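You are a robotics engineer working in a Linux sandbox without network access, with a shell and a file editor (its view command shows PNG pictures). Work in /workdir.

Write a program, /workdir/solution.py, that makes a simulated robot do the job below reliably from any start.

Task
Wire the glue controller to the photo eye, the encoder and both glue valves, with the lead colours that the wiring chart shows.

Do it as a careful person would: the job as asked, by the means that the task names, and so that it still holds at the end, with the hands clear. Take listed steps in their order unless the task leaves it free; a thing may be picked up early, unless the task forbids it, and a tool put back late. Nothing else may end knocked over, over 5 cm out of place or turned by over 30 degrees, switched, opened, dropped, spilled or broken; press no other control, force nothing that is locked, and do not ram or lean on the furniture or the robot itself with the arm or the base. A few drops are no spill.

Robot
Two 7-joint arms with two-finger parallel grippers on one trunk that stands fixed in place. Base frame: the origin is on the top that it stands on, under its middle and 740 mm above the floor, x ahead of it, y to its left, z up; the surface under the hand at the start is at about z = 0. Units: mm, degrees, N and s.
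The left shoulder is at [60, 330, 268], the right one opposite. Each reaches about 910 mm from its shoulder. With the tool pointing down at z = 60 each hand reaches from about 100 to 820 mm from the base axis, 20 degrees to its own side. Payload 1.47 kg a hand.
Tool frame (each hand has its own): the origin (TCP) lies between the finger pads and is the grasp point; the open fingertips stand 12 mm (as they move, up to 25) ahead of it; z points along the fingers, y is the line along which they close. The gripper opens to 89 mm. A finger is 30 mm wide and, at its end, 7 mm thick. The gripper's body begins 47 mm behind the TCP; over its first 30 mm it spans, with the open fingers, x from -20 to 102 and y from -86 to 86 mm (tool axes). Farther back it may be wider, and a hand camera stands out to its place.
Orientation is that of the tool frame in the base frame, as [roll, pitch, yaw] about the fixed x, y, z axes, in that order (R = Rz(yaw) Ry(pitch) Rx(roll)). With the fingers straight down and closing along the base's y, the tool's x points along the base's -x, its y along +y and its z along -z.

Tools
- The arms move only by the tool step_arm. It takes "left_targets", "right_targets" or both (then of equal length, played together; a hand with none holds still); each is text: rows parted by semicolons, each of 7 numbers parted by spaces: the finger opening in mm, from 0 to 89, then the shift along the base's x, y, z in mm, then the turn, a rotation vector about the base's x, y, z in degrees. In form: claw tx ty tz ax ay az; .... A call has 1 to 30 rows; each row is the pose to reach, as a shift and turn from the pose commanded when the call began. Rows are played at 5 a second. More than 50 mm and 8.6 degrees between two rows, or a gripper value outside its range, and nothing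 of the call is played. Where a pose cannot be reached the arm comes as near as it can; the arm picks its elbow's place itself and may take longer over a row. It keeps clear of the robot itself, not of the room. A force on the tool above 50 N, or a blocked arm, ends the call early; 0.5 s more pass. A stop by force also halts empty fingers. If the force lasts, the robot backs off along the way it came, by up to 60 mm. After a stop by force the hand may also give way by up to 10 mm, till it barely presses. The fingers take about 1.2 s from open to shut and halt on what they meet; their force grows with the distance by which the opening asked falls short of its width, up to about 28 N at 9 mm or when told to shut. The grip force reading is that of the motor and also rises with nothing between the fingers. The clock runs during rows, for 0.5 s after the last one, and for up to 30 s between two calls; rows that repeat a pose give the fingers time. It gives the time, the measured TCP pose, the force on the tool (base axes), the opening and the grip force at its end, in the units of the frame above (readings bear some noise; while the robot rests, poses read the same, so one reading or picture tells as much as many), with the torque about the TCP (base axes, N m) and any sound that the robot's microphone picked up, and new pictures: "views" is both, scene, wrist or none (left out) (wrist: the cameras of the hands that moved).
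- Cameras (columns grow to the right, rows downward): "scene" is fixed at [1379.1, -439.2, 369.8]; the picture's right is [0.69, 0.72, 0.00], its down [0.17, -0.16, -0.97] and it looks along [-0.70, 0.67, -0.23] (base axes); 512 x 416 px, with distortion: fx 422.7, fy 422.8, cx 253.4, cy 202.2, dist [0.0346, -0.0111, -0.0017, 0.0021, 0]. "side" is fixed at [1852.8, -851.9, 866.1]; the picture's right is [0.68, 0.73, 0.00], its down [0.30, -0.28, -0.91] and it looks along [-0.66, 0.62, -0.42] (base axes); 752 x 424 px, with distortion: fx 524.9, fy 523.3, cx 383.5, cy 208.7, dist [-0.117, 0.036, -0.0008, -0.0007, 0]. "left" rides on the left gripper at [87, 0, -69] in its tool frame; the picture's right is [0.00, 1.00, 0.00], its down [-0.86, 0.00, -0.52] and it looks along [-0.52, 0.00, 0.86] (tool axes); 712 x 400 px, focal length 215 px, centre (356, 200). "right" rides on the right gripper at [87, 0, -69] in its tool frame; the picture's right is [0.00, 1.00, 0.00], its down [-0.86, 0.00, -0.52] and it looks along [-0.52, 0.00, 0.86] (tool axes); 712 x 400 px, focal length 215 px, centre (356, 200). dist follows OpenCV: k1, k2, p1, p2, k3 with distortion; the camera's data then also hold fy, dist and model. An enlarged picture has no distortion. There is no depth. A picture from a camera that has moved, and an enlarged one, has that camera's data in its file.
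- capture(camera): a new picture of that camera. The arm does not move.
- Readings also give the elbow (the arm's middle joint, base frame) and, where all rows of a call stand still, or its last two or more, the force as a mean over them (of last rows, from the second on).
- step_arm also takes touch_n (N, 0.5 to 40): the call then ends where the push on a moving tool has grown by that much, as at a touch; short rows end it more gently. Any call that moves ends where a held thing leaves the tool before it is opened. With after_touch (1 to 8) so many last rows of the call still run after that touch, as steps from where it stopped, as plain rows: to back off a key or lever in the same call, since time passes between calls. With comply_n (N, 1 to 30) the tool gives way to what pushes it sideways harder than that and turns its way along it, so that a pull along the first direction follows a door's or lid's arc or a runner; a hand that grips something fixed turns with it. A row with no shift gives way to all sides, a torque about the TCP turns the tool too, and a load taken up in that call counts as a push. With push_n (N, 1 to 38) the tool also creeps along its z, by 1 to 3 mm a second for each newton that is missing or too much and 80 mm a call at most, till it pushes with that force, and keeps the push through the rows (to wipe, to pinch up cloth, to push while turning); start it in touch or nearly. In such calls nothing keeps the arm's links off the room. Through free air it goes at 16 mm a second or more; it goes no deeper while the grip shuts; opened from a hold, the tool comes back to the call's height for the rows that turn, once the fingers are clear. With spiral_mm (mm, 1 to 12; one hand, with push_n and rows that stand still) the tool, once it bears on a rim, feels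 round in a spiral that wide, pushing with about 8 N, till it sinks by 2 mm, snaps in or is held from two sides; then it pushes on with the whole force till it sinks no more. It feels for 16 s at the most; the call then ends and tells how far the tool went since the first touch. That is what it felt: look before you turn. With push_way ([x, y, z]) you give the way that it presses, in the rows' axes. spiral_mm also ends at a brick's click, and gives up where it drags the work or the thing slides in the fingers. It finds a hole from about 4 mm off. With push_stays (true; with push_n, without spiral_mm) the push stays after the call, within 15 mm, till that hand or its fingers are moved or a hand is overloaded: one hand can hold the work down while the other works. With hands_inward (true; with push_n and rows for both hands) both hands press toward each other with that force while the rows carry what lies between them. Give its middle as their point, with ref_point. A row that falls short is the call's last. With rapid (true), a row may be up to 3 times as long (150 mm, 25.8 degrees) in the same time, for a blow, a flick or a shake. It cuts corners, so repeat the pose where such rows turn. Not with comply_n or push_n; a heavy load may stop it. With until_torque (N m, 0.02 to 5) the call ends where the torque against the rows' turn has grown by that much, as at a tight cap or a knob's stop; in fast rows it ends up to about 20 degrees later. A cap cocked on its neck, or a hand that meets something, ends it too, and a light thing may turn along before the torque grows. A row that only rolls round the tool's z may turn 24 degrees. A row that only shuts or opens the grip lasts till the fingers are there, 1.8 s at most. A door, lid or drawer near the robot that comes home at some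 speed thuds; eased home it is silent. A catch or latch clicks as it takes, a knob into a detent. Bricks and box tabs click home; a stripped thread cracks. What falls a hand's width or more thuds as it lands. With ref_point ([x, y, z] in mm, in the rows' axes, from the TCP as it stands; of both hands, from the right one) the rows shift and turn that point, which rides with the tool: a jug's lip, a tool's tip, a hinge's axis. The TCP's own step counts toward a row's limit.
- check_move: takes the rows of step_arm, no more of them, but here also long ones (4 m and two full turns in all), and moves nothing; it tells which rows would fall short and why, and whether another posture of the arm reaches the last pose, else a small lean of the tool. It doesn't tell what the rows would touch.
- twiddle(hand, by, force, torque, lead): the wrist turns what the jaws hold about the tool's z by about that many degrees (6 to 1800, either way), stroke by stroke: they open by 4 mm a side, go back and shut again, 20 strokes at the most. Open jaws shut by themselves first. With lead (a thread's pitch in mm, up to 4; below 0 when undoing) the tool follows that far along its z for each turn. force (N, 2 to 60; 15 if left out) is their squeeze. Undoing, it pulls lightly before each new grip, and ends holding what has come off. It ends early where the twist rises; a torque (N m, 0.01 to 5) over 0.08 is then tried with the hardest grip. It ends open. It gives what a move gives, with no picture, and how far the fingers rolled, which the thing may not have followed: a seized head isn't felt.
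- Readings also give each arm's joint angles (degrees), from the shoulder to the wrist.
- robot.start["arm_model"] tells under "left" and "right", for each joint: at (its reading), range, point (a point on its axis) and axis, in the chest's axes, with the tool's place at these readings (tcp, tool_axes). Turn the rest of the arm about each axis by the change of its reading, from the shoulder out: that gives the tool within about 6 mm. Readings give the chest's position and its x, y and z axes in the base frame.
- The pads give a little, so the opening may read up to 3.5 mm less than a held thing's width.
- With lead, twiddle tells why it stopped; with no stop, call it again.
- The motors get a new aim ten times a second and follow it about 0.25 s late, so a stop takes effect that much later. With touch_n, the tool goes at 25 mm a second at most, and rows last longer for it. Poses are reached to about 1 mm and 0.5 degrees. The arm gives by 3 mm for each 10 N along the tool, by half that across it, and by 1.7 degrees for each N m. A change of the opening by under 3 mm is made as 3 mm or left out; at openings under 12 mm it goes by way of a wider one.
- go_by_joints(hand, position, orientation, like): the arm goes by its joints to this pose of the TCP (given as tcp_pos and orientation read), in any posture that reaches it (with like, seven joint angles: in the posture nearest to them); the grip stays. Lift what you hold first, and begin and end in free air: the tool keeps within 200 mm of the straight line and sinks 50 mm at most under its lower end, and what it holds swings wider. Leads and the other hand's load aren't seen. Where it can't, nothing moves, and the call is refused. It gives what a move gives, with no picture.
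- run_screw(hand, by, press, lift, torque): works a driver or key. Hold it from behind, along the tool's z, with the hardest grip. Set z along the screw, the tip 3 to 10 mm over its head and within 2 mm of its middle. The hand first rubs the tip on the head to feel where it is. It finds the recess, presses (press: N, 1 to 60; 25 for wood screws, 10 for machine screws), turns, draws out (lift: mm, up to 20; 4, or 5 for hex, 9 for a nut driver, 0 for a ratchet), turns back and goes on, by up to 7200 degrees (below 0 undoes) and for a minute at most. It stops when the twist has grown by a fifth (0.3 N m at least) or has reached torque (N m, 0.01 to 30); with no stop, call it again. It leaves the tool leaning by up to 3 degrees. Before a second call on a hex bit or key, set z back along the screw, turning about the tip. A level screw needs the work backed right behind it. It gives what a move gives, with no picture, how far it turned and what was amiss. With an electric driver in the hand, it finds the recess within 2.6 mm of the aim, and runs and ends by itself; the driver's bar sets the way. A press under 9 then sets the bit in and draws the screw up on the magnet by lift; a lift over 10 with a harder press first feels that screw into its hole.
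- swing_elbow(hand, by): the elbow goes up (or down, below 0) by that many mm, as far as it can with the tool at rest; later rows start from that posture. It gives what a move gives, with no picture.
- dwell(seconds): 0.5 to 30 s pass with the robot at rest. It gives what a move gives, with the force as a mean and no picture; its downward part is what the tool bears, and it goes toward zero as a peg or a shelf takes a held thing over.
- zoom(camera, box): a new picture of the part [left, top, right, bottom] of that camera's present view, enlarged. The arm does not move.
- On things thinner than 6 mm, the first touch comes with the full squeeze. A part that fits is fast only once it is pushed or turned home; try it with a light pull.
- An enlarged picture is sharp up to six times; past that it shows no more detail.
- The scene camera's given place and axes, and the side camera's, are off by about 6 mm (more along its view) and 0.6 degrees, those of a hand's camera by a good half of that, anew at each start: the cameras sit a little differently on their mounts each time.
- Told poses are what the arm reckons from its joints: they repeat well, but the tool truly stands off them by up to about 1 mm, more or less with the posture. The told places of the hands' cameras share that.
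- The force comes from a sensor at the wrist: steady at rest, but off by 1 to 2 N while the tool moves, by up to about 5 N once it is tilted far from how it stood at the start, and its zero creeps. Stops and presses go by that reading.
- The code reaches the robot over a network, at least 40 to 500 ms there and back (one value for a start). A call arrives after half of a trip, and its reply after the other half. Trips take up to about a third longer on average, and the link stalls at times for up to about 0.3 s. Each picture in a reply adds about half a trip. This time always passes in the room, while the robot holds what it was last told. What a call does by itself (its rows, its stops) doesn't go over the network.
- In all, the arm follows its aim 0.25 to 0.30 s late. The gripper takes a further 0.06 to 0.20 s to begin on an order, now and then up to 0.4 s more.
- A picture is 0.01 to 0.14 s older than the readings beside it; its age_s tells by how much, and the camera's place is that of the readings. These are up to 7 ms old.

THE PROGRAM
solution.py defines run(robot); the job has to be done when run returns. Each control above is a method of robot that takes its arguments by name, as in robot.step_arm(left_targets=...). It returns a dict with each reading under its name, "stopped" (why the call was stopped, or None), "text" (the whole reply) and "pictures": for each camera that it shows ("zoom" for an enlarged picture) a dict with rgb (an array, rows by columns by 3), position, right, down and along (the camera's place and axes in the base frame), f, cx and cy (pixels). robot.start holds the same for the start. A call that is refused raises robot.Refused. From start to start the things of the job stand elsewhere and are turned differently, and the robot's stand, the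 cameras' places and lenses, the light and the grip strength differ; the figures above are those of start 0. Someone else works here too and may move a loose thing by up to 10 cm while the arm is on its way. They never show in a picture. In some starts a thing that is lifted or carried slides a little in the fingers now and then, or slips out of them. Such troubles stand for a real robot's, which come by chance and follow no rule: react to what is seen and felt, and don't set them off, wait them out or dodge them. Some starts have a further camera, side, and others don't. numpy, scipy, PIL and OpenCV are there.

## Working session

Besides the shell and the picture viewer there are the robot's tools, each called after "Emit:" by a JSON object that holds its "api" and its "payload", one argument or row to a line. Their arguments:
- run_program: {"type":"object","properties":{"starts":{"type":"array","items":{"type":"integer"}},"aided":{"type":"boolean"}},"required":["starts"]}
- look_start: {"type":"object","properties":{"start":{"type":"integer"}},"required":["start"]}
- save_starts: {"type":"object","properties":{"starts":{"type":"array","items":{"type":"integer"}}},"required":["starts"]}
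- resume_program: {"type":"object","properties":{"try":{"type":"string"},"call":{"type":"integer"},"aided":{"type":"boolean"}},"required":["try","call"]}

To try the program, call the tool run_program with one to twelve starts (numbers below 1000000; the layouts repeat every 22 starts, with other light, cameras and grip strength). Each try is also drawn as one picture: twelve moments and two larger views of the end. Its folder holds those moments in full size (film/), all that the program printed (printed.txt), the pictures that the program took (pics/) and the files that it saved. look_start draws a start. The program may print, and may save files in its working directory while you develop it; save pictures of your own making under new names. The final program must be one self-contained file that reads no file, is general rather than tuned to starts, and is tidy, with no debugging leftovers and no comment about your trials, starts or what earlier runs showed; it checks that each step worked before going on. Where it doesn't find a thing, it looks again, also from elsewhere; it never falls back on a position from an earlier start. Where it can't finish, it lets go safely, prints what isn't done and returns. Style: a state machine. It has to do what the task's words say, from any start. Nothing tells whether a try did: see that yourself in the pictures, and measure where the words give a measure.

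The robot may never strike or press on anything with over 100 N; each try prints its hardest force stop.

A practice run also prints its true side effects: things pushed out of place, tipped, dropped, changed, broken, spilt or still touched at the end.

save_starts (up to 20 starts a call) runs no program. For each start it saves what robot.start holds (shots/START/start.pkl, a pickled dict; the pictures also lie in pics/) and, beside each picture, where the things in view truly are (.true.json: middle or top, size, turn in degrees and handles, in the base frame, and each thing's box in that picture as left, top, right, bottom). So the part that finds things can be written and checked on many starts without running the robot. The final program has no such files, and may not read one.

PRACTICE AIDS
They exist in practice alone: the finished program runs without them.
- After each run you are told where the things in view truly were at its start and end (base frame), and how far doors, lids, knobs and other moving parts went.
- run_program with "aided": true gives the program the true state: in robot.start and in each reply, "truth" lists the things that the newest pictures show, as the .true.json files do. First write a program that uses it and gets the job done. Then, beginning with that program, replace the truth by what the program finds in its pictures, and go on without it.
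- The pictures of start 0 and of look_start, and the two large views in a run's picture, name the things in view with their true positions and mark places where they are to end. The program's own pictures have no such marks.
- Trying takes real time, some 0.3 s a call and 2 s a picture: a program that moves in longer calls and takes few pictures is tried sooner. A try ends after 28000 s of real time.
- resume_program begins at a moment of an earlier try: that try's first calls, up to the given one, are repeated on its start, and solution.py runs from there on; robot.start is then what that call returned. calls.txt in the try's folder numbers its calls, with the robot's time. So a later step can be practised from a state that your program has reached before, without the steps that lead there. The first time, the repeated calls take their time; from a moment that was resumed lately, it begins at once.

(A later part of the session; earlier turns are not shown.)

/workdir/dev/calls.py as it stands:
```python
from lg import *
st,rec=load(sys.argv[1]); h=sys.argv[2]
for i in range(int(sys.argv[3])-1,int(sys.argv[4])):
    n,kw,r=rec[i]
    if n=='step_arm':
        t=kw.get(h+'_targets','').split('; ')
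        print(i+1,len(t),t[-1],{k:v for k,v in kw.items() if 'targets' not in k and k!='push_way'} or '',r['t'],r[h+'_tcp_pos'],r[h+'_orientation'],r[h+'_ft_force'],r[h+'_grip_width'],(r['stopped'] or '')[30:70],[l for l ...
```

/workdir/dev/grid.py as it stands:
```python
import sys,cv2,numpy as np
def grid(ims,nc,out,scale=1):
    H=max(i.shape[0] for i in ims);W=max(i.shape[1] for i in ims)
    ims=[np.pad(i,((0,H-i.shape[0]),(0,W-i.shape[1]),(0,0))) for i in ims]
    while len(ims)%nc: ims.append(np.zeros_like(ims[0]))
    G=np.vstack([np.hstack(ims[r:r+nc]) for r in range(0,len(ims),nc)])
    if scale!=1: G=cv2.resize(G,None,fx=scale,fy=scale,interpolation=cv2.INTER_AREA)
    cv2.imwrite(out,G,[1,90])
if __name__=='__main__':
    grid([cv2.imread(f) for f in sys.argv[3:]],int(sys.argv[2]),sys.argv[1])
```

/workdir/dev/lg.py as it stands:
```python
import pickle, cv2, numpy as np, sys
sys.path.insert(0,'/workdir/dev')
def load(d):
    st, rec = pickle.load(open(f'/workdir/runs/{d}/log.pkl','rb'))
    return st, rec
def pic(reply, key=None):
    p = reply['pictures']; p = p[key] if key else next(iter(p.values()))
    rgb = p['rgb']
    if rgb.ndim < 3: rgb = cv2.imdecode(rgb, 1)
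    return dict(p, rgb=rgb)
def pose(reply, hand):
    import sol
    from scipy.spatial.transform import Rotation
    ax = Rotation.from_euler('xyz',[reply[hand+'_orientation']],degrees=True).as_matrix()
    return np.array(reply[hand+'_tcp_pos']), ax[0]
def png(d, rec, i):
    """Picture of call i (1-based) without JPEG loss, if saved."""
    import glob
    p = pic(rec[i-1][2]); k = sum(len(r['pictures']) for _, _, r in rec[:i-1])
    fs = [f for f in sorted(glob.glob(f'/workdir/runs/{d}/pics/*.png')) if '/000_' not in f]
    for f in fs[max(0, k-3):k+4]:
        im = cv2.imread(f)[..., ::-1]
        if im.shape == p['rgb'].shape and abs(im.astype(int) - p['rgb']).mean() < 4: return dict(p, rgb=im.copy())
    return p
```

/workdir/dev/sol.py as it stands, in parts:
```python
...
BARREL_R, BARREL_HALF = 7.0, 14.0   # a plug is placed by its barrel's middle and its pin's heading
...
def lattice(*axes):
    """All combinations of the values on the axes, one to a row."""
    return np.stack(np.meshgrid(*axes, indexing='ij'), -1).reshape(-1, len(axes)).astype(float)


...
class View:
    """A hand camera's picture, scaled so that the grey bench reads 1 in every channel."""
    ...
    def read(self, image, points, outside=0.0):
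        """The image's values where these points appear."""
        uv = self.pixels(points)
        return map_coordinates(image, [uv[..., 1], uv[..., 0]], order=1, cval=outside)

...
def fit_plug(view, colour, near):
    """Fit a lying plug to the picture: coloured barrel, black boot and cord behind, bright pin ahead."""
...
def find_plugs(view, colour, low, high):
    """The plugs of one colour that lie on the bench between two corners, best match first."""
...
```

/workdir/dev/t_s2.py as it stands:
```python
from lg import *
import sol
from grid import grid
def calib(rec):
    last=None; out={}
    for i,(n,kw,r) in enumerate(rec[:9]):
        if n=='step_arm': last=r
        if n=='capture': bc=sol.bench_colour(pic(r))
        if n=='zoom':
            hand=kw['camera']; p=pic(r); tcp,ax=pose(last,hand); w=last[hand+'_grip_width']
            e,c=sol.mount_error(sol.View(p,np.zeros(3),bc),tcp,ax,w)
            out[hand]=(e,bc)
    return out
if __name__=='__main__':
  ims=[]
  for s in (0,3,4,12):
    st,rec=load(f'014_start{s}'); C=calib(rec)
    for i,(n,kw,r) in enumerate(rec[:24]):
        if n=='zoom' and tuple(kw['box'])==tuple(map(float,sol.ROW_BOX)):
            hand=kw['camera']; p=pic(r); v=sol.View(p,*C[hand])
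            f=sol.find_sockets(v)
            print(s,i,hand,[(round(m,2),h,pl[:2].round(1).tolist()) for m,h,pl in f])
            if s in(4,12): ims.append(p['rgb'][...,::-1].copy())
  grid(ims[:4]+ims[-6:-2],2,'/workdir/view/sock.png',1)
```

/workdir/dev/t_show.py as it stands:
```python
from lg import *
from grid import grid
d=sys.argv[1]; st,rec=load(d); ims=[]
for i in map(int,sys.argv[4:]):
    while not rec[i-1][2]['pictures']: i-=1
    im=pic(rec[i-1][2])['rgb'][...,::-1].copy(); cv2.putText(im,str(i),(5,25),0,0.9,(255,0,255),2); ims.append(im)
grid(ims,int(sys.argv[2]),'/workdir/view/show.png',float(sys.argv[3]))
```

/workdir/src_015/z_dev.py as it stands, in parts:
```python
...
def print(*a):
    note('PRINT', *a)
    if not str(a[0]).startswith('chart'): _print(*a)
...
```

Emit:
{"api": "run_program", "payload": {
  "starts": [24,25,27,31,32,33,36,39,40,41,43,52]
}}

```text
start 24: the program ran to its end; ended at 698 s after 412 calls; force stops 1, the hardest at 70 N; side effects: none; picture: runs/018_start24/film.png
truly, at the start (base frame, mm): yellow lead middle [603.0, -55.0, 3.0]; yellow plug middle [617.0, 132.0, 7.0], turned -158.0 degrees; yellow plug middle [661.0, 98.0, 7.0], turned -40.0 degrees; green lead middle [731.0, 458.0, 3.0]; green plug middle [629.0, 302.0, 7.0], turned 152.0 degrees; green plug middle [680.0, 281.0, 7.0], turned 165.0 degrees; red lead middle [806.0, 476.0, 3.0]; red plug middle [763.0, 299.0, 7.0], turned 167.0 degrees; red plug middle [813.0, 287.0, 7.0], turned -179.0 degrees; blue lead middle [799.0, -89.0, 3.0]; blue plug middle [741.0, 88.0, 7.0], turned 8.0 degrees; blue plug middle [795.0, 97.0, 7.0], turned -42.0 degrees; wiring chart middle [318.0, 52.0, 133.0], turned 102.0 degrees
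truly, at the end (base frame, mm): yellow lead middle [748.0, -193.0, 9.0]; yellow plug middle [608.0, -173.0, 7.0], turned -150.0 degrees; yellow plug middle [569.0, -195.0, 45.0], turned 76.0 degrees; green lead middle [740.0, 359.0, 17.0]; green plug middle [569.0, 495.0, 45.0], turned 92.0 degrees; green plug middle [569.0, 231.0, 45.0], turned 92.0 degrees; red lead middle [741.0, 231.0, 15.0]; red plug middle [569.0, 365.0, 45.0], turned 93.0 degrees; red plug middle [583.0, 69.0, 45.0], turned 92.0 degrees; blue lead middle [741.0, 51.0, 16.0]; blue plug middle [569.0, -65.0, 45.0], turned 89.0 degrees; blue plug middle [569.0, 177.0, 45.0], turned -83.0 degrees
Setback: the plug has slipped in the fingers
Setback: the plug is no longer where it was
Setback: the plug is no longer where it was
Setback: the fingers do not hold the lead as they should (6.4 mm)
Setback: the plug is no longer where it was
Setback: the plug is no longer where it was
Setback: a pose is out of reach
Setback: a move was stopped: stopped in row 3 (left hand): the force on the tool passed its limit at 70 N (the readings are from after the stop); the commanded pose is now the measured one
Setback: there is no clear way
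Setback: there is no plug in GLUE 1
Setback: the plug cannot be gripped where it is
Setback: the plug cannot be gripped where it is
Setback: the plug cannot be gripped where it is
Setback: the plug cannot be gripped where it is
Setback: the plug cannot be gripped where it is
Setback: the plug cannot be gripped where it is
Setback: the plug cannot be gripped where it is
Setback: the plug cannot be gripped where it is
Setback: the plug cannot be gripped where it is
Setback: the plug cannot be gripped where it is
Not done: GLUE 1 to VALVE A, TRIGGER to PHOTO EYE

start 25: the program ran to its end; ended at 386 s after 242 calls; force stops 0; side effects: none; picture: runs/018_start25/film.png
truly, at the start (base frame, mm): yellow lead middle [753.0, 0.0, 4.0]; yellow plug middle [636.0, 142.0, 7.0], turned -151.0 degrees; yellow plug middle [682.0, 174.0, 7.0], turned 29.0 degrees; green lead middle [597.0, 467.0, 43.0]; green plug middle [604.0, 305.0, 7.0], turned 11.0 degrees; green plug middle [659.0, 320.0, 7.0], turned -165.0 degrees; red lead middle [688.0, 564.0, 3.0]; red plug middle [755.0, 390.0, 7.0], turned -148.0 degrees; red plug middle [803.0, 418.0, 7.0], turned -145.0 degrees; blue lead middle [775.0, 23.0, 4.0]; blue plug middle [789.0, 203.0, 7.0], turned -7.0 degrees; blue plug middle [843.0, 201.0, 7.0], turned -18.0 degrees; wiring chart middle [312.0, -5.0, 133.0], turned 91.0 degrees
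truly, at the end (base frame, mm): yellow lead middle [696.0, 8.0, 15.0]; yellow plug middle [569.0, 173.0, 45.0], turned 86.0 degrees; yellow plug middle [569.0, -145.0, 45.0], turned 90.0 degrees; green lead middle [720.0, 450.0, 17.0]; green plug middle [569.0, 545.0, 45.0], turned -90.0 degrees; green plug middle [569.0, 281.0, 45.0], turned -90.0 degrees; red lead middle [735.0, 268.0, 16.0]; red plug middle [569.0, 415.0, 45.0], turned -104.0 degrees; red plug middle [569.0, 119.0, 45.0], turned -123.0 degrees; blue lead middle [687.0, 62.0, 18.0]; blue plug middle [569.0, 227.0, 45.0], turned 88.0 degrees; blue plug middle [569.0, -15.0, 45.0], turned -83.0 degrees
All four leads are plugged in.

start 27: the program ran to its end; ended at 463 s after 276 calls; force stops 0; side effects: none; picture: runs/018_start27/film.png
truly, at the start (base frame, mm): yellow lead middle [690.0, -199.0, 4.0]; yellow plug middle [612.0, -32.0, 7.0], turned 10.0 degrees; yellow plug middle [664.0, -14.0, 7.0], turned -179.0 degrees; green lead middle [661.0, 421.0, 3.0]; green plug middle [649.0, 232.0, 7.0], turned -46.0 degrees; green plug middle [701.0, 252.0, 7.0], turned -156.0 degrees; red lead middle [776.0, 505.0, 3.0]; red plug middle [758.0, 320.0, 7.0], turned -175.0 degrees; red plug middle [814.0, 323.0, 7.0], turned -172.0 degrees; blue lead middle [702.0, -126.0, 4.0]; blue plug middle [750.0, 53.0, 7.0], turned -24.0 degrees; blue plug middle [798.0, 33.0, 7.0], turned -21.0 degrees; wiring chart middle [316.0, 87.0, 133.0], turned 99.0 degrees
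truly, at the end (base frame, mm): yellow lead middle [688.0, -71.0, 22.0]; yellow plug middle [569.0, -195.0, 45.0], turned -90.0 degrees; yellow plug middle [569.0, 123.0, 45.0], turned -90.0 degrees; green lead middle [709.0, 373.0, 15.0]; green plug middle [569.0, 231.0, 45.0], turned 94.0 degrees; green plug middle [569.0, 495.0, 45.0], turned 93.0 degrees; red lead middle [735.0, 216.0, 16.0]; red plug middle [569.0, 365.0, 45.0], turned 93.0 degrees; red plug middle [569.0, 69.0, 45.0], turned 92.0 degrees; blue lead middle [738.0, -137.0, 10.0]; blue plug middle [588.0, -64.0, 45.0], turned 86.0 degrees; blue plug middle [808.0, 49.0, 7.0], turned -20.0 degrees
Setback: there is no plug in VALVE B
Setback: the plug is no longer where it was
Setback: the plug is no longer where it was
Setback: the plug cannot be gripped where it is
Setback: the plug cannot be gripped where it is
Setback: the plug is no longer where it was
Setback: the plug is no longer where it was
Setback: the plug cannot be gripped where it is
Setback: the plug cannot be gripped where it is
Setback: the plug is no longer where it was
Setback: the plug cannot be gripped where it is
Not done: GLUE 2 to VALVE B

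start 31: the program ran to its end; ended at 327 s after 224 calls; force stops 0; side effects: none; picture: runs/018_start31/film.png
truly, at the start (base frame, mm): yellow lead middle [656.0, -87.0, 3.0]; yellow plug middle [634.0, 102.0, 7.0], turned -158.0 degrees; yellow plug middle [687.0, 84.0, 7.0], turned -20.0 degrees; green lead middle [769.0, 462.0, 3.0]; green plug middle [657.0, 316.0, 7.0], turned 159.0 degrees; green plug middle [705.0, 286.0, 7.0], turned 157.0 degrees; red lead middle [742.0, 484.0, 4.0]; red plug middle [763.0, 299.0, 7.0], turned 36.0 degrees; red plug middle [818.0, 316.0, 7.0], turned -168.0 degrees; blue lead middle [770.0, -137.0, 3.0]; blue plug middle [738.0, 46.0, 7.0], turned -1.0 degrees; blue plug middle [794.0, 48.0, 7.0], turned -51.0 degrees; wiring chart middle [314.0, 140.0, 133.0], turned 101.0 degrees
truly, at the end (base frame, mm): yellow lead middle [726.0, 39.0, 17.0]; yellow plug middle [569.0, -145.0, 45.0], turned -85.0 degrees; yellow plug middle [569.0, 173.0, 45.0], turned 88.0 degrees; green lead middle [696.0, 376.0, 17.0]; green plug middle [569.0, 281.0, 45.0], turned 92.0 degrees; green plug middle [569.0, 545.0, 45.0], turned 93.0 degrees; red lead middle [721.0, 309.0, 18.0]; red plug middle [569.0, 415.0, 45.0], turned 93.0 degrees; red plug middle [569.0, 119.0, 45.0], turned 97.0 degrees; blue lead middle [738.0, 83.0, 16.0]; blue plug middle [569.0, -15.0, 45.0], turned 87.0 degrees; blue plug middle [569.0, 227.0, 45.0], turned -85.0 degrees
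All four leads are plugged in.

start 32: the program ran to its end; ended at 348 s after 229 calls; force stops 0; side effects: none; picture: runs/018_start32/film.png
truly, at the start (base frame, mm): yellow lead middle [680.0, -163.0, 3.0]; yellow plug middle [613.0, 14.0, 7.0], turned -165.0 degrees; yellow plug middle [666.0, 18.0, 7.0], turned -176.0 degrees; green lead middle [648.0, 476.0, 3.0]; green plug middle [642.0, 287.0, 7.0], turned -53.0 degrees; green plug middle [692.0, 312.0, 7.0], turned -150.0 degrees; red lead middle [804.0, 402.0, 3.0]; red plug middle [753.0, 223.0, 7.0], turned 175.0 degrees; red plug middle [809.0, 216.0, 7.0], turned 178.0 degrees; blue lead middle [736.0, -181.0, 3.0]; blue plug middle [737.0, 5.0, 7.0], turned -4.0 degrees; blue plug middle [792.0, -3.0, 7.0], turned -10.0 degrees; wiring chart middle [336.0, -26.0, 133.0], turned 105.0 degrees
truly, at the end (base frame, mm): yellow lead middle [731.0, -19.0, 17.0]; yellow plug middle [569.0, -195.0, 45.0], turned -89.0 degrees; yellow plug middle [569.0, 123.0, 45.0], turned -69.0 degrees; green lead middle [708.0, 375.0, 16.0]; green plug middle [569.0, 231.0, 45.0], turned 95.0 degrees; green plug middle [569.0, 495.0, 45.0], turned -94.0 degrees; red lead middle [734.0, 220.0, 16.0]; red plug middle [569.0, 365.0, 45.0], turned -93.0 degrees; red plug middle [569.0, 69.0, 45.0], turned 93.0 degrees; blue lead middle [738.0, 34.0, 17.0]; blue plug middle [569.0, -65.0, 45.0], turned 85.0 degrees; blue plug middle [569.0, 177.0, 45.0], turned -85.0 degrees
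All four leads are plugged in.

start 33: the program ran to its end; ended at 596 s after 345 calls; force stops 0; side effects: none; picture: runs/018_start33/film.png
truly, at the start (base frame, mm): yellow lead middle [613.0, -203.0, 3.0]; yellow plug middle [617.0, -15.0, 7.0], turned -152.0 degrees; yellow plug middle [663.0, -49.0, 7.0], turned -38.0 degrees; green lead middle [627.0, 468.0, 2.0]; green plug middle [628.0, 281.0, 7.0], turned 2.0 degrees; green plug middle [683.0, 295.0, 7.0], turned -164.0 degrees; red lead middle [741.0, 430.0, 3.0]; red plug middle [731.0, 244.0, 7.0], turned -172.0 degrees; red plug middle [787.0, 249.0, 7.0], turned -170.0 degrees; blue lead middle [836.0, -118.0, 2.0]; blue plug middle [744.0, 44.0, 7.0], turned 21.0 degrees; blue plug middle [796.0, 64.0, 7.0], turned 21.0 degrees; wiring chart middle [285.0, -12.0, 133.0], turned 91.0 degrees
truly, at the end (base frame, mm): yellow lead middle [727.0, -18.0, 18.0]; yellow plug middle [569.0, -195.0, 45.0], turned -88.0 degrees; yellow plug middle [569.0, 123.0, 45.0], turned 89.0 degrees; green lead middle [651.0, 432.0, 16.0]; green plug middle [569.0, 231.0, 45.0], turned 94.0 degrees; green plug middle [569.0, 495.0, 45.0], turned 91.0 degrees; red lead middle [735.0, 221.0, 16.0]; red plug middle [569.0, 365.0, 45.0], turned 93.0 degrees; red plug middle [569.0, 69.0, 45.0], turned 96.0 degrees; blue lead middle [806.0, -114.0, 10.0]; blue plug middle [582.0, -65.0, 45.0], turned 90.0 degrees; blue plug middle [796.0, 66.0, 7.0], turned 38.0 degrees
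Setback: the fingers came down on something
Setback: the fingers came down on something
Setback: the fingers came down on something
Setback: there is no plug in VALVE B
Setback: the plug is no longer where it was
Setback: the plug is no longer where it was
Setback: the plug cannot be gripped where it is
Setback: the plug cannot be gripped where it is
Setback: the plug cannot be gripped where it is
Setback: the plug cannot be gripped where it is
Setback: the plug cannot be gripped where it is
Setback: the plug cannot be gripped where it is
Setback: the plug cannot be gripped where it is
Setback: the plug cannot be gripped where it is
Not done: GLUE 2 to VALVE B

start 36: the program ran to its end; ended at 413 s after 236 calls; force stops 0; side effects: none; picture: runs/018_start36/film.png
truly, at the start (base frame, mm): yellow lead middle [671.0, -170.0, 3.0]; yellow plug middle [619.0, 13.0, 7.0], turned -172.0 degrees; yellow plug middle [675.0, 12.0, 7.0], turned -174.0 degrees; green lead middle [671.0, 473.0, 3.0]; green plug middle [658.0, 286.0, 7.0], turned 11.0 degrees; green plug middle [717.0, 294.0, 7.0], turned -171.0 degrees; red lead middle [705.0, 366.0, 4.0]; red plug middle [752.0, 187.0, 7.0], turned -157.0 degrees; red plug middle [804.0, 207.0, 7.0], turned 24.0 degrees; blue lead middle [712.0, -207.0, 5.0]; blue plug middle [745.0, -27.0, 7.0], turned 168.0 degrees; blue plug middle [802.0, -42.0, 7.0], turned 159.0 degrees; wiring chart middle [313.0, -5.0, 133.0], turned 99.0 degrees
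truly, at the end (base frame, mm): yellow lead middle [705.0, -51.0, 19.0]; yellow plug middle [569.0, -195.0, 45.0], turned -89.0 degrees; yellow plug middle [569.0, 123.0, 45.0], turned -87.0 degrees; green lead middle [637.0, 418.0, 15.0]; green plug middle [569.0, 231.0, 45.0], turned -92.0 degrees; green plug middle [569.0, 495.0, 45.0], turned 91.0 degrees; red lead middle [647.0, 290.0, 25.0]; red plug middle [569.0, 69.0, 45.0], turned -94.0 degrees; red plug middle [569.0, 365.0, 45.0], turned 91.0 degrees; blue lead middle [657.0, -5.0, 18.0]; blue plug middle [569.0, 177.0, 45.0], turned 89.0 degrees; blue plug middle [569.0, -65.0, 45.0], turned 89.0 degrees
All four leads are plugged in.

start 39: the program ran to its end; ended at 392 s after 261 calls; force stops 0; side effects: none; picture: runs/018_start39/film.png
truly, at the start (base frame, mm): yellow lead middle [729.0, -185.0, 3.0]; yellow plug middle [637.0, -23.0, 7.0], turned -127.0 degrees; yellow plug middle [690.0, -3.0, 7.0], turned 19.0 degrees; green lead middle [629.0, 362.0, 3.0]; green plug middle [648.0, 176.0, 7.0], turned 3.0 degrees; green plug middle [702.0, 191.0, 7.0], turned -158.0 degrees; red lead middle [727.0, 384.0, 3.0]; red plug middle [786.0, 207.0, 7.0], turned -151.0 degrees; red plug middle [835.0, 233.0, 7.0], turned -149.0 degrees; blue lead middle [834.0, -173.0, 3.0]; blue plug middle [771.0, 2.0, 7.0], turned 9.0 degrees; blue plug middle [826.0, 13.0, 7.0], turned -67.0 degrees; wiring chart middle [313.0, 1.0, 133.0], turned 89.0 degrees
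truly, at the end (base frame, mm): yellow lead middle [731.0, -38.0, 16.0]; yellow plug middle [569.0, -195.0, 45.0], turned 87.0 degrees; yellow plug middle [569.0, 123.0, 45.0], turned -89.0 degrees; green lead middle [642.0, 427.0, 15.0]; green plug middle [569.0, 231.0, 45.0], turned -94.0 degrees; green plug middle [569.0, 495.0, 45.0], turned 94.0 degrees; red lead middle [649.0, 276.0, 26.0]; red plug middle [569.0, 69.0, 45.0], turned -91.0 degrees; red plug middle [569.0, 365.0, 45.0], turned 91.0 degrees; blue lead middle [798.0, -150.0, 8.0]; blue plug middle [582.0, -66.0, 45.0], turned 88.0 degrees; blue plug middle [826.0, 15.0, 7.0], turned 31.0 degrees
Setback: there is no plug in VALVE B
Setback: the plug is no longer where it was
Setback: the plug is no longer where it was
Setback: the plug is no longer where it was
Setback: there is no clear way
Setback: there is no clear way
Setback: there is no clear way
Setback: there is no clear way
Setback: there is no clear way
Setback: there is no clear way
Setback: there is no clear way
Not done: GLUE 2 to VALVE B

start 40: the program ran to its end; ended at 475 s after 249 calls; force stops 0; side effects: none; picture: runs/018_start40/film.png
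truly, at the start (base frame, mm): yellow lead middle [676.0, -139.0, 3.0]; yellow plug middle [637.0, 43.0, 7.0], turned -150.0 degrees; yellow plug middle [694.0, 47.0, 7.0], turned 1.0 degrees; green lead middle [609.0, 334.0, 2.0]; green plug middle [613.0, 146.0, 7.0], turned 19.0 degrees; green plug middle [663.0, 171.0, 7.0], turned -150.0 degrees; red lead middle [669.0, 462.0, 3.0]; red plug middle [750.0, 294.0, 7.0], turned -143.0 degrees; red plug middle [796.0, 326.0, 7.0], turned -141.0 degrees; blue lead middle [765.0, -58.0, 3.0]; blue plug middle [778.0, 128.0, 7.0], turned -16.0 degrees; blue plug middle [832.0, 114.0, 7.0], turned -140.0 degrees; wiring chart middle [295.0, 129.0, 133.0], turned 93.0 degrees
truly, at the end (base frame, mm): yellow lead middle [629.0, -93.0, 15.0]; yellow plug middle [569.0, 123.0, 45.0], turned -83.0 degrees; yellow plug middle [569.0, -195.0, 45.0], turned 87.0 degrees; green lead middle [637.0, 407.0, 19.0]; green plug middle [569.0, 495.0, 45.0], turned 94.0 degrees; green plug middle [569.0, 231.0, 45.0], turned 93.0 degrees; red lead middle [715.0, 219.0, 15.0]; red plug middle [569.0, 69.0, 45.0], turned 94.0 degrees; red plug middle [569.0, 365.0, 45.0], turned 91.0 degrees; blue lead middle [657.0, -9.0, 20.0]; blue plug middle [569.0, 177.0, 45.0], turned 89.0 degrees; blue plug middle [569.0, -65.0, 45.0], turned 88.0 degrees
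All four leads are plugged in.

start 41: the program ran to its end; ended at 544 s after 292 calls; force stops 1, the hardest at 50 N; side effects: none; picture: runs/018_start41/film.png
truly, at the start (base frame, mm): yellow lead middle [671.0, -214.0, 3.0]; yellow plug middle [639.0, -30.0, 7.0], turned -147.0 degrees; yellow plug middle [695.0, -29.0, 7.0], turned 23.0 degrees; green lead middle [647.0, 348.0, 3.0]; green plug middle [599.0, 164.0, 7.0], turned -48.0 degrees; green plug middle [655.0, 173.0, 7.0], turned -168.0 degrees; red lead middle [828.0, 447.0, 3.0]; red plug middle [738.0, 284.0, 7.0], turned 163.0 degrees; red plug middle [791.0, 265.0, 7.0], turned 161.0 degrees; blue lead middle [728.0, -80.0, 3.0]; blue plug middle [754.0, 105.0, 7.0], turned 163.0 degrees; blue plug middle [808.0, 88.0, 7.0], turned 166.0 degrees; wiring chart middle [312.0, 87.0, 133.0], turned 98.0 degrees
truly, at the end (base frame, mm): yellow lead middle [731.0, -35.0, 17.0]; yellow plug middle [569.0, -195.0, 45.0], turned -87.0 degrees; yellow plug middle [569.0, 123.0, 45.0], turned 88.0 degrees; green lead middle [738.0, 344.0, 17.0]; green plug middle [569.0, 495.0, 45.0], turned -92.0 degrees; green plug middle [569.0, 231.0, 45.0], turned -91.0 degrees; red lead middle [734.0, 225.0, 15.0]; red plug middle [569.0, 365.0, 45.0], turned 90.0 degrees; red plug middle [569.0, 69.0, 45.0], turned -93.0 degrees; blue lead middle [709.0, 34.0, 18.0]; blue plug middle [570.0, 177.0, 45.0], turned 88.0 degrees; blue plug middle [569.0, -65.0, 45.0], turned 88.0 degrees
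Setback: a move was stopped: stopped in row 2 (left hand): the force on the tool passed its limit at 50 N (the readings are from after the stop); the commanded pose is now the measured one
All four leads are plugged in.

start 43: the program ran to its end; ended at 524 s after 273 calls; force stops 0; side effects: none; picture: runs/018_start43/film.png
truly, at the start (base frame, mm): yellow lead middle [623.0, -128.0, 3.0]; yellow plug middle [602.0, 57.0, 7.0], turned -150.0 degrees; yellow plug middle [658.0, 55.0, 7.0], turned -4.0 degrees; green lead middle [647.0, 483.0, 3.0]; green plug middle [629.0, 294.0, 7.0], turned -56.0 degrees; green plug middle [681.0, 316.0, 7.0], turned -154.0 degrees; red lead middle [777.0, 360.0, 3.0]; red plug middle [717.0, 184.0, 7.0], turned 172.0 degrees; red plug middle [772.0, 174.0, 7.0], turned 175.0 degrees; blue lead middle [709.0, -196.0, 3.0]; blue plug middle [757.0, -16.0, 7.0], turned -26.0 degrees; blue plug middle [808.0, -38.0, 7.0], turned -77.0 degrees; wiring chart middle [300.0, 30.0, 133.0], turned 97.0 degrees
truly, at the end (base frame, mm): yellow lead middle [726.0, -19.0, 22.0]; yellow plug middle [569.0, 123.0, 45.0], turned 90.0 degrees; yellow plug middle [569.0, -195.0, 45.0], turned 89.0 degrees; green lead middle [694.0, 410.0, 21.0]; green plug middle [569.0, 231.0, 45.0], turned 93.0 degrees; green plug middle [569.0, 495.0, 45.0], turned 93.0 degrees; red lead middle [735.0, 220.0, 16.0]; red plug middle [569.0, 365.0, 45.0], turned 92.0 degrees; red plug middle [569.0, 69.0, 45.0], turned 102.0 degrees; blue lead middle [735.0, 24.0, 17.0]; blue plug middle [569.0, -65.0, 45.0], turned 86.0 degrees; blue plug middle [569.0, 177.0, 45.0], turned -89.0 degrees
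Setback: a move was stopped: stopped in row 12 (left hand): the held thing left the tool; the commanded pose is now the measured one
All four leads are plugged in.

start 52: the program ran to its end; ended at 425 s after 229 calls; force stops 0; side effects: none; picture: runs/018_start52/film.png
truly, at the start (base frame, mm): yellow lead middle [692.0, -53.0, 3.0]; yellow plug middle [626.0, 121.0, 7.0], turned -136.0 degrees; yellow plug middle [681.0, 133.0, 7.0], turned 10.0 degrees; green lead middle [639.0, 490.0, 3.0]; green plug middle [652.0, 301.0, 7.0], turned -47.0 degrees; green plug middle [698.0, 332.0, 7.0], turned -143.0 degrees; red lead middle [771.0, 485.0, 3.0]; red plug middle [753.0, 300.0, 7.0], turned -175.0 degrees; red plug middle [809.0, 303.0, 7.0], turned -172.0 degrees; blue lead middle [818.0, -31.0, 3.0]; blue plug middle [742.0, 139.0, 7.0], turned 13.0 degrees; blue plug middle [795.0, 154.0, 7.0], turned -36.0 degrees; wiring chart middle [313.0, 51.0, 133.0], turned 95.0 degrees
truly, at the end (base frame, mm): yellow lead middle [731.0, -39.0, 16.0]; yellow plug middle [569.0, -195.0, 45.0], turned -62.0 degrees; yellow plug middle [569.0, 123.0, 45.0], turned -81.0 degrees; green lead middle [708.0, 375.0, 16.0]; green plug middle [569.0, 231.0, 45.0], turned 94.0 degrees; green plug middle [569.0, 495.0, 45.0], turned 92.0 degrees; red lead middle [714.0, 165.0, 21.0]; red plug middle [569.0, 365.0, 45.0], turned 93.0 degrees; red plug middle [569.0, 69.0, 45.0], turned 92.0 degrees; blue lead middle [741.0, 50.0, 18.0]; blue plug middle [569.0, -65.0, 45.0], turned 90.0 degrees; blue plug middle [569.0, 177.0, 45.0], turned 88.0 degrees
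All four leads are plugged in.
```

```bash
cd /workdir; grep -h -B7 "there is no plug" runs/018_start*/notes.txt | cut -c1-130; echo; grep -h "inspect" runs/018_start*/notes.txt | awk '{print $(NF-1),$NF}' | sed 's/\(\.[0-9]\)[0-9]\{5,\}/\1/' | sort -n | tr '\n' ';'
```

```text
[263]   closed [0.4 0.6 0.9] 13.9 [ 0.4 -0.3  0.5] 
[266]   in hand [-2.2 -0.2]
[266]   socket [ 0.9 -1.2] 0.87
[268]   felt 21.6 [ 0.8  0.2 -0.4]
[269]   half in 16.6 [ 8.8 -0.8 -2.8] 13.9
[269]   pushed False 16.6 [ 8.8 -0.8 -2.8] 13.9 [-0.2  0.6  1.3  0.3  0.6 -0.3]
[276] inspect GLUE 1 16.400000000000063 0.7
[276] PRINT Setback: there is no plug in GLUE 1
--
[169]   socket [0.7 0.9] 0.76
[171]   in hand [0.4 0.2]
[171]   socket [ 0.3 -0.2] 0.86
[173]   felt 21.3 [ 6.1 -2.4 -3.1]
[174]   half in 20.2 [16.3 -6.3 -6.9] 13.6
[174]   pushed False 20.2 [16.3 -6.3 -6.9] 13.6 [-0.5  0.7  1.4  0.8  1.6 -0.1]
[181] inspect VALVE B 21.600000000000044 0.75
[181] PRINT Setback: there is no plug in VALVE B
--
[199]   closed [0.2 0.  0. ] 13.9 [ 0.5 -0.1 -0.8] DRAW
[202]   in hand [-2.4 -0.2]
[202]   socket [ 0.9 -1.2] 0.83
[204]   felt 21.6 [ 6.3 -1.6 -1.9]
[205]   half in 15.3 [ 7.2 -2.7 -1. ] 13.9
[205]   pushed False 15.3 [ 7.2 -2.7 -1. ] 13.9 [-0.3  0.   0.3  0.6  0.8  0.3]
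[212] inspect VALVE B 14.800000000000068 0.73
[212] PRINT Setback: there is no plug in VALVE B
--
[172]   felt 31.4 [ 0.7 -0.2 -0.5]
[173] STOPPED stopped in row 4 (right hand): it sank and bears again, or is held from two sides; the commanded pose is now the mea
[174]   in hand [0.6 0.2]
[174]   spiral 15.1 [ 1.1 -0.5 -1.1] 13.9 [-0.9 -0.4  0.9 -0.   2.3  0.1]
[175]   half in 15.0 [ 7.2  1.7 -3.5] 13.9
[175]   pushed False 15.0 [ 7.2  1.7 -3.5] 13.9 [-1.1 -0.6  1.2 -0.3  2.9  0.3]
[182] inspect VALVE B 14.800000000000068 0.73
[182] PRINT Setback: there is no plug in VALVE B

0.8 0.27;1.2 -0.05;1.2 0.03;1.2 0.08;1.2 0.14;1.2 0.35;1.2 0.36;1.2 0.37;1.2 0.38;1.6 -0.01;1.6 -0.03;1.6 0.01;1.6 0.02;1.6 0.08;1.6 0.08;1.6 0.16;1.6 0.27;1.6 0.28;1.6 0.33;1.6 0.35;2.0 -0.0;2.0 -0.02;2.0 0.01;2.0 0.01;2.0 0.03;2.0 0.05;2.0 0.06;2.0 0.09;2.0 0.12;2.0 0.12;2.0 0.12;2.0 0.27;2.0 0.29;2.0 0.3;2.0 0.3;2.0 0.39;2.4 0.0;2.4 0.01;2.4 0.02;2.4 0.19;2.4 0.2;2.4 0.23;2.4 0.25;2.4 0.27;2.4 0.27;2.4 0.28;2.4 0.3;2.4 0.31;2.4 0.32;2.4 0.33;2.4 0.33;2.4 0.39;2.4 0.4;2.8 -0.05;2.8 0.03;2.8 0.06;2.8 0.08;2.8 0.2;2.8 0.22;2.8 0.23;2.8 0.24;2.8 0.25;2.8 0.26;2.8 0.26;2.8 0.27;2.8 0.28;2.8 0.28;2.8 0.35;2.8 0.37;2.8 0.39;2.8 0.42;3.2 -0.04;3.2 0.06;3.2 0.16;3.2 0.18;3.2 0.18;3.2 0.24;3.2 0.25;3.2 0.28;3.2 0.3;3.2 0.31;3.2 0.38;3.2 0.43;3.6 0.22;3.6 0.23;3.6 0.23;3.6 0.29;4.0 0.22;4.0 0.27;4.4 0.24;11.6 0.58;14.0 0.6;14.8 0.73;14.8 0.73;16.4 0.7;21.6 0.75;
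```

```bash
cd /workdir && sed -n '9,$p' runs/018_start24/notes.txt | grep -v "  down\|  socket\|  felt" | cut -c1-150 | head -100
```

```text
[17] bench (array([ 200., -448.]), array([880., 748.]))
[17] loose 2 y(657,91,50|1.8) y(612,125,51|1.7) g(685,289,-103|1.8) g(635,313,-118|1.7) r(817,296,-92|1.8) r(768,308,-101|1.8) b(798,89,100|1.8) b(743
[19] pick left yellow [611.1 123.9   7. ] 52 PHOTO EYE 12.0 (-8, 16, False, 14.0) 5.2
[21] pick left yellow [611.7 123.5   7. ] 52 PHOTO EYE 12.0 (-8, 16, False, 14.0) 5.2
[28]   closed [-0.3 -0.7  2.4] 13.9 [1.  0.1 0.3] 
[31]   in hand [-0.6  2.5]
[31] PRINT Setback: the plug has slipped in the fingers
[38] loose 2 y(658,52,68|1.8) y(613,125,63|1.8) g(635,313,-117|1.8) g(685,289,-103|1.7) r(816,296,-92|1.8) r(768,308,-101|1.8) b(797,89,100|1.8) b(743
[40] pick left yellow [613.4 124.7   7. ] 63 TRIGGER nan (4, 4, False, 6.4) 5.2
[45]   closed [-0.7  0.   2.2] 6.4 [ 0.5 -0.4  0.1] 
[50]   laid [ 683.  180.   27. -120.    2.    3.]
[53] loose 2 y(666,152,60|1.7) y(658,52,69|1.6) g(635,313,-118|1.7) g(685,289,-103|1.7) r(817,296,-93|1.8) r(768,308,-102|1.7) b(797,89,100|1.7) b(743
[55] pick right yellow [658.2  51.4   7. ] 69 PHOTO EYE 0.0 (10, 12, False, 14.0) 3.9
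[60]   closed [ 0.7 -0.4  1.3] 13.9 [-0.7 -0.4  0.3] 
[63]   in hand [0.1 1.8]
[66]   pushed True -4.3 [15.7  0.   9. ] 9.9 [-2.3  0.4  4.9 -0.3  5.4  0. ]
[74] loose 2 y(573,-140,123|1.3) g(636,313,-118|1.7) g(685,288,-103|1.7) r(768,308,-101|1.8) r(817,296,-91|1.7) b(798,89,100|1.8) b(743,80,101|1.7)
[76] tow right [ 711. -211.    2.] -45 140 [ 806. -241.   37.  160.   12.   -5.]
[81]   closed [-1.2 -0.9  3. ] 2.9 [ 0.6 -0.3  0.9] 
[89] loose 2 y(627,-187,113|1.4) g(635,313,-117|1.8) g(685,289,-104|1.7) r(816,296,-93|1.8) r(768,308,-102|1.7) b(797,89,100|1.7) b(742,79,100|1.7)
[91] PRINT Setback: the plug is no longer where it was
[97] loose 4 y(628,-188,115|1.7) g(683,292,-105|1.8) g(635,312,-119|1.8) r(816,296,-92|1.8) r(768,308,-100|1.8) b(798,88,101|1.8) b(743,78,100|1.7)
[99] PRINT Setback: the plug is no longer where it was
[106] loose 4 y(649,-218,-46|0.9) g(683,292,-105|1.8) g(636,313,-119|1.8) r(817,296,-92|1.8) r(768,308,-101|1.7) b(798,89,100|1.8) b(743,78,100|1.7)
[109] pick right yellow [ 643.7 -215.3    7. ] -48 TRIGGER -22.0 (7, 4, False, 14.0) 5.6
[114]   closed [-0.7  0.2  4.5] 6.4 [ 0.4 -0.2  0.9] 
[114] PRINT Setback: the fingers do not hold the lead as they should (6.4 mm)
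[125] loose 6 y(613,-242,30|0.9) g(684,292,-105|1.8) g(635,312,-119|1.8) r(817,294,-92|1.8) r(768,307,-102|1.7) b(797,89,100|1.8) b(743,78,100|1.7)
[127] pick right yellow [ 638.7 -215.5    7. ] -52 TRIGGER nan (25, 4, False, 6.4) 8.3
[130] pick right yellow [ 646.2 -220.3    7. ] 12 TRIGGER nan (4, 0, True, 6.4) 10.2
[132] PRINT Setback: the plug is no longer where it was
[141] loose 6 y(613,-243,27|0.9) g(683,292,-105|1.8) g(635,312,-118|1.8) r(816,295,-92|1.8) r(768,308,-102|1.7) b(798,88,100|1.8) b(743,78,100|1.7)
[143] PRINT Setback: the plug is no longer where it was
[157] loose 8 y(210,242,110|1.2) g(635,312,-118|1.8) g(683,292,-105|1.7) r(817,295,-92|1.8) r(768,307,-102|1.7) b(798,87,100|1.8) b(743,79,100|1.8)
[160] PRINT Setback: a pose is out of reach
[173] loose 8 y(206,224,111|1.2) g(635,313,-119|1.8) g(683,293,-105|1.8) r(816,295,-92|1.8) r(768,308,-102|1.7) b(798,89,100|1.8) b(743,80,101|1.7)
[176] STOPPED stopped in row 3 (left hand): the force on the tool passed its limit at 70 N (the readings are from after the stop); the commanded pose 
[176] PRINT Setback: a move was stopped: stopped in row 3 (left hand): the force on the tool passed its limit at 70 N (the readings are from after the
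[190] loose 8 y(274,192,102|1.2) g(635,313,-119|1.8) g(683,293,-105|1.8) r(817,295,-91|1.8) r(768,307,-102|1.7) b(797,88,100|1.8) b(743,78,101|1.7)
[190] PRINT Setback: there is no clear way
[193] loose 2 g(685,289,-103|1.7) g(635,314,-118|1.7) r(816,296,-92|1.8) r(768,308,-101|1.8) b(797,89,100|1.7) b(742,80,101|1.7)
[195] pick left green [634.5 311.5   7. ] -119 ENCODER 0.0 (4, 0, False, 14.0) 0.4
[200]   closed [-1.4  1.   2.7] 13.6 [1.6 0.8 0.8] 
[203]   in hand [-0.7 -0.2]
[206]   pushed True -3.7 [27.6  1.8 -0.8] 13.6 [-1.1  0.1  0.9 -0.2  3.3  0.2]
[214] loose 2 g(687,299,-107|1.7) r(816,296,-92|1.8) r(767,308,-102|1.7) b(797,89,100|1.8) b(742,79,100|1.7)
[216] pick left green [685.9 302.1   7. ] -107 SPEED 0.0 (4, 0, False, 14.0) 0.4
[221]   closed [ 1.1 -0.6  3.2] 13.9 [ 0.5 -0.8  1. ] 
[224]   in hand [-2.3 -0.8]
[227]   pushed True -2.7 [28.5  0.5  0.6] 13.6 [-1.2  0.5  0.4  0.1  3.4 -0.2]
[235] loose 2 r(818,295,-110|1.7) r(767,294,-113|1.7) b(742,80,100|1.7) b(797,90,100|1.7)
[237] pick left red [764.2 294.9   7. ] -117 VALVE A 0.0 (4, 4, False, 14.0) 0.8
[242]   closed [-1.   1.2  2.3] 13.9 [ 0.5 -0.3  0.7] 
[245]   in hand [-1.6  1.2]
[248]   pushed True -4.0 [27.8  0.1  0. ] 13.6 [-1.3 -0.   0.2 -0.2  3.5  0.4]
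[256] loose 2 r(820,290,-125|1.7) b(742,79,101|1.7) b(797,89,100|1.7)
[258] pick left red [817.7 290.6   7. ] -127 GLUE 1 0.0 (4, 16, False, 14.0) 4.2
[263]   closed [0.4 0.6 0.9] 13.9 [ 0.4 -0.3  0.5] 
[266]   in hand [-2.2 -0.2]
[269]   half in 16.6 [ 8.8 -0.8 -2.8] 13.9
[269]   pushed False 16.6 [ 8.8 -0.8 -2.8] 13.9 [-0.2  0.6  1.3  0.3  0.6 -0.3]
[276] inspect GLUE 1 16.400000000000063 0.7
[276] PRINT Setback: there is no plug in GLUE 1
[279] loose 2 r(579,91,-178|1.8) b(797,89,100|1.7) b(742,79,100|1.7)
[281] PRINT Setback: the plug cannot be gripped where it is
[284] loose 2 r(579,91,-177|1.8) b(798,89,100|1.7) b(742,80,101|1.7)
[286] PRINT Setback: the plug cannot be gripped where it is
[291] loose 2 r(579,91,-178|1.8) b(797,89,100|1.7) b(742,80,101|1.7)
[293] PRINT Setback: the plug cannot be gripped where it is
[296] loose 2 r(579,91,-178|1.8) b(798,89,101|1.7) b(742,80,100|1.7)
[298] PRINT Setback: the plug cannot be gripped where it is
[301] loose 2 r(579,91,-178|1.8) b(798,89,100|1.7) b(742,80,100|1.7)
[303] PRINT Setback: the plug cannot be gripped where it is
[306] loose 2 r(579,91,-178|1.8) b(742,80,101|1.7) b(797,89,100|1.7)
[308] PRINT Setback: the plug cannot be gripped where it is
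[311] loose 2 r(579,91,-178|1.8) b(742,80,101|1.7) b(797,89,100|1.7)
[313] PRINT Setback: the plug cannot be gripped where it is
[316] loose 2 r(579,91,-178|1.8) b(797,89,100|1.7) b(742,80,100|1.7)
[318] PRINT Setback: the plug cannot be gripped where it is
[322] loose 2 r(579,91,-178|1.8) b(798,89,100|1.8) b(742,80,100|1.7)
[325] pick left red [601.5  65.1   7. ] 6 GLUE 1 nan (4, 0, True, 6.4) 5.8
[327] PRINT Setback: the plug cannot be gripped where it is
[331] loose 2 r(579,91,-179|1.8) b(742,79,100|1.7) b(798,89,100|1.7)
[334] pick left red [596.4  61.    7. ] 7 GLUE 1 nan (0, 0, True, 6.4) 6.0
[336] PRINT Setback: the plug cannot be gripped where it is
[340] loose 2 b(797,89,100|1.7) b(742,79,100|1.7)
[342] pick left blue [742.5  77.2   7. ] 100 VALVE B 12.0 (4, -8, False, 14.0) 1.5
[349]   closed [-1.  -1.1  1.5] 13.6 [ 0.2 -0.4  0.7] 
[352]   in hand [-1.7  0.2]
[355]   pushed True -0.7 [27.8 -1.9  0.9] 13.6 [-1.5  0.6  1.3  0.9  4.  -0.5]
[363] loose 2 b(797,89,100|1.7)
[365] pick left blue [797.5  86.7   7. ] 100 GLUE 2 nan (-8, -12, False, 14.0) 5.1
[370]   closed [-0.5  0.4  2.7] 13.9 [ 0.5 -0.8  0.7] 
[375]   laid [ 726.   96.   31. -120.    1.  -10.]
[378] loose 2 b(726,98,73|1.7)
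[380] pick left blue [725.6  94.7   7. ] 73 GLUE 2 0.0 (4, 0, False, 14.0) 0.4
[385]   closed [ 0.7 -0.5  2.9] 13.6 [ 0.7 -0.4  0.9] DRAW
[388]   in hand [-1.5 -0.2]
[391]   pushed True -2.2 [27.5  0.   0.6] 13.9 [-1.   0.3  0.7  0.2  3.  -0.1]
[396] loose 0
```

```bash
cd /workdir && python3 dev/t_show.py 018_start24 3 0.62 53 55 63 74 76 89 91 99 109 && python3 dev/calls.py 018_start24 left 174 177
```

```text
174 17 26.00 -274.90 -192.51 -224.62 29.10 13.06 -63.69  316.6 [191.1, 303.0, 231.6] [-163.3, -5.7, -49.2] [-0.1, 0.4, -0.4] 26.1  
175 4 26.00 -9.23 -95.47 -126.22 7.83 5.57 -18.66  317.7 [188.4, 259.0, 190.2] [-163.3, -5.2, -56.8] [4.7, 0.0, 21.9] 26.1  
176 3 26.00 -6.53 -51.47 -84.82 7.72 4.79 -11.08  319.5 [190.0, 233.0, 184.7] [-165.3, -9.9, -60.3] [0.1, 3.3, 8.7] 26.1 the force on the tool passed its limit a 
177 16 20.00 446.77 167.04 65.30 -19.03 -3.43 55.71  321.1 [182.3, 239.1, 184.8] [-164.7, -8.2, -60.8] [1.5, -1.0, 8.2] 20.0  
```

View /workdir/view/show.png

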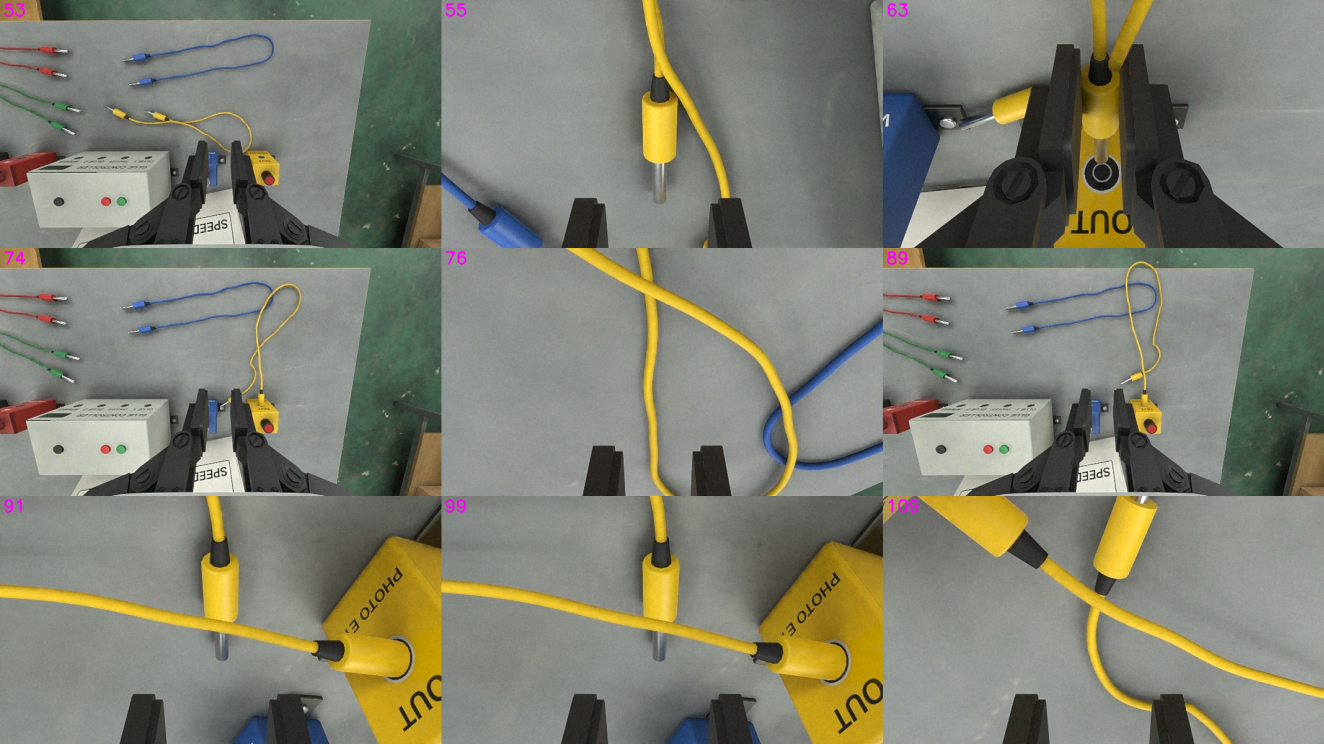

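```bash
cd /workdir && cat > dev/t_dbg.py <<'EOF'
from lg import *
import sol
from t_s2 import calib
from sol import *
st,rec=load('018_start24'); C=calib(rec)
view=View(pic(rec[90][2]),*C[rec[90][1]['camera']]); at=np.array([627,-187,7.]); low,high=at-30,at+30
xs, ys = np.arange(low[0], high[0], 1.5), np.arange(low[1], high[1], 1.5)
tint = view.read(view.tint['yellow'], lattice(xs, ys, [BARREL_R])).reshape(len(xs), len(ys))
thick, wide = cv2.GaussianBlur(tint, (0, 0), 3), cv2.blur(tint, (31, 31))
for i,j in np.argwhere((thick == maximum_filter(thick, 17)) & (thick > 0.3)): print(xs[i],ys[j],thick[i,j],wide[i,j],fit_plug(view,'yellow',(xs[i],ys[j])))
print(fit_plug(view,'yellow',at[:2]))
for i in (130,132,143):
    view=View(pic(rec[i-1][2]),*C[rec[i-1][1]['camera']]); print(i,find_plugs(view,'yellow',(570,-280),(700,-150)))
EOF
python3 dev/t_dbg.py; grep -h "loose" runs/01[58]_start*/notes.txt | grep -o "|[0-9.]*" | sort | uniq -c | tr '\n' ' '
```

```text
597.0 -161.5 0.61966956 0.4181416 Plug(colour='yellow', at=array([ 589.5, -162.5,    7. ]), heading=np.float64(173.0), score=0.8939470052719116)
622.5 -172.0 0.901024 0.47346073 Plug(colour='yellow', at=array([ 625.38688582, -183.79323349,    7.        ]), heading=np.float64(116.0), score=1.5498075485229492)
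640.5 -217.0 0.36236978 0.10540572 Plug(colour='yellow', at=array([ 638.81237773, -216.43375874,    7.        ]), heading=np.float64(-75.0), score=0.8576583862304688)
Plug(colour='yellow', at=array([ 626.74171216, -182.37384647,    7.        ]), heading=np.float64(115.0), score=1.618496060371399)
130 [Plug(colour='yellow', at=array([ 596.22748419, -230.62235448,    7.        ]), heading=np.float64(-171.0), score=1.3626322746276855), Plug(colour='yellow', at=array([ 646.14118401, -220.26953792,    7.        ]), heading=np.float64(12.0), score=1.2238959074020386)]
132 [Plug(colour='yellow', at=array([ 613.87167906, -180.06847591,    7.        ]), heading=np.float64(124.0), score=1.7953786849975586)]
143 [Plug(colour='yellow', at=array([ 615.15406181, -181.9673019 ,    7.        ]), heading=np.float64(123.0), score=1.492194652557373)]
      4 |0.9       1 |1.0       1 |1.1      12 |1.2       9 |1.3       8 |1.4      17 |1.5      49 |1.6     460 |1.7     685 |1.8      26 |1.9 
```

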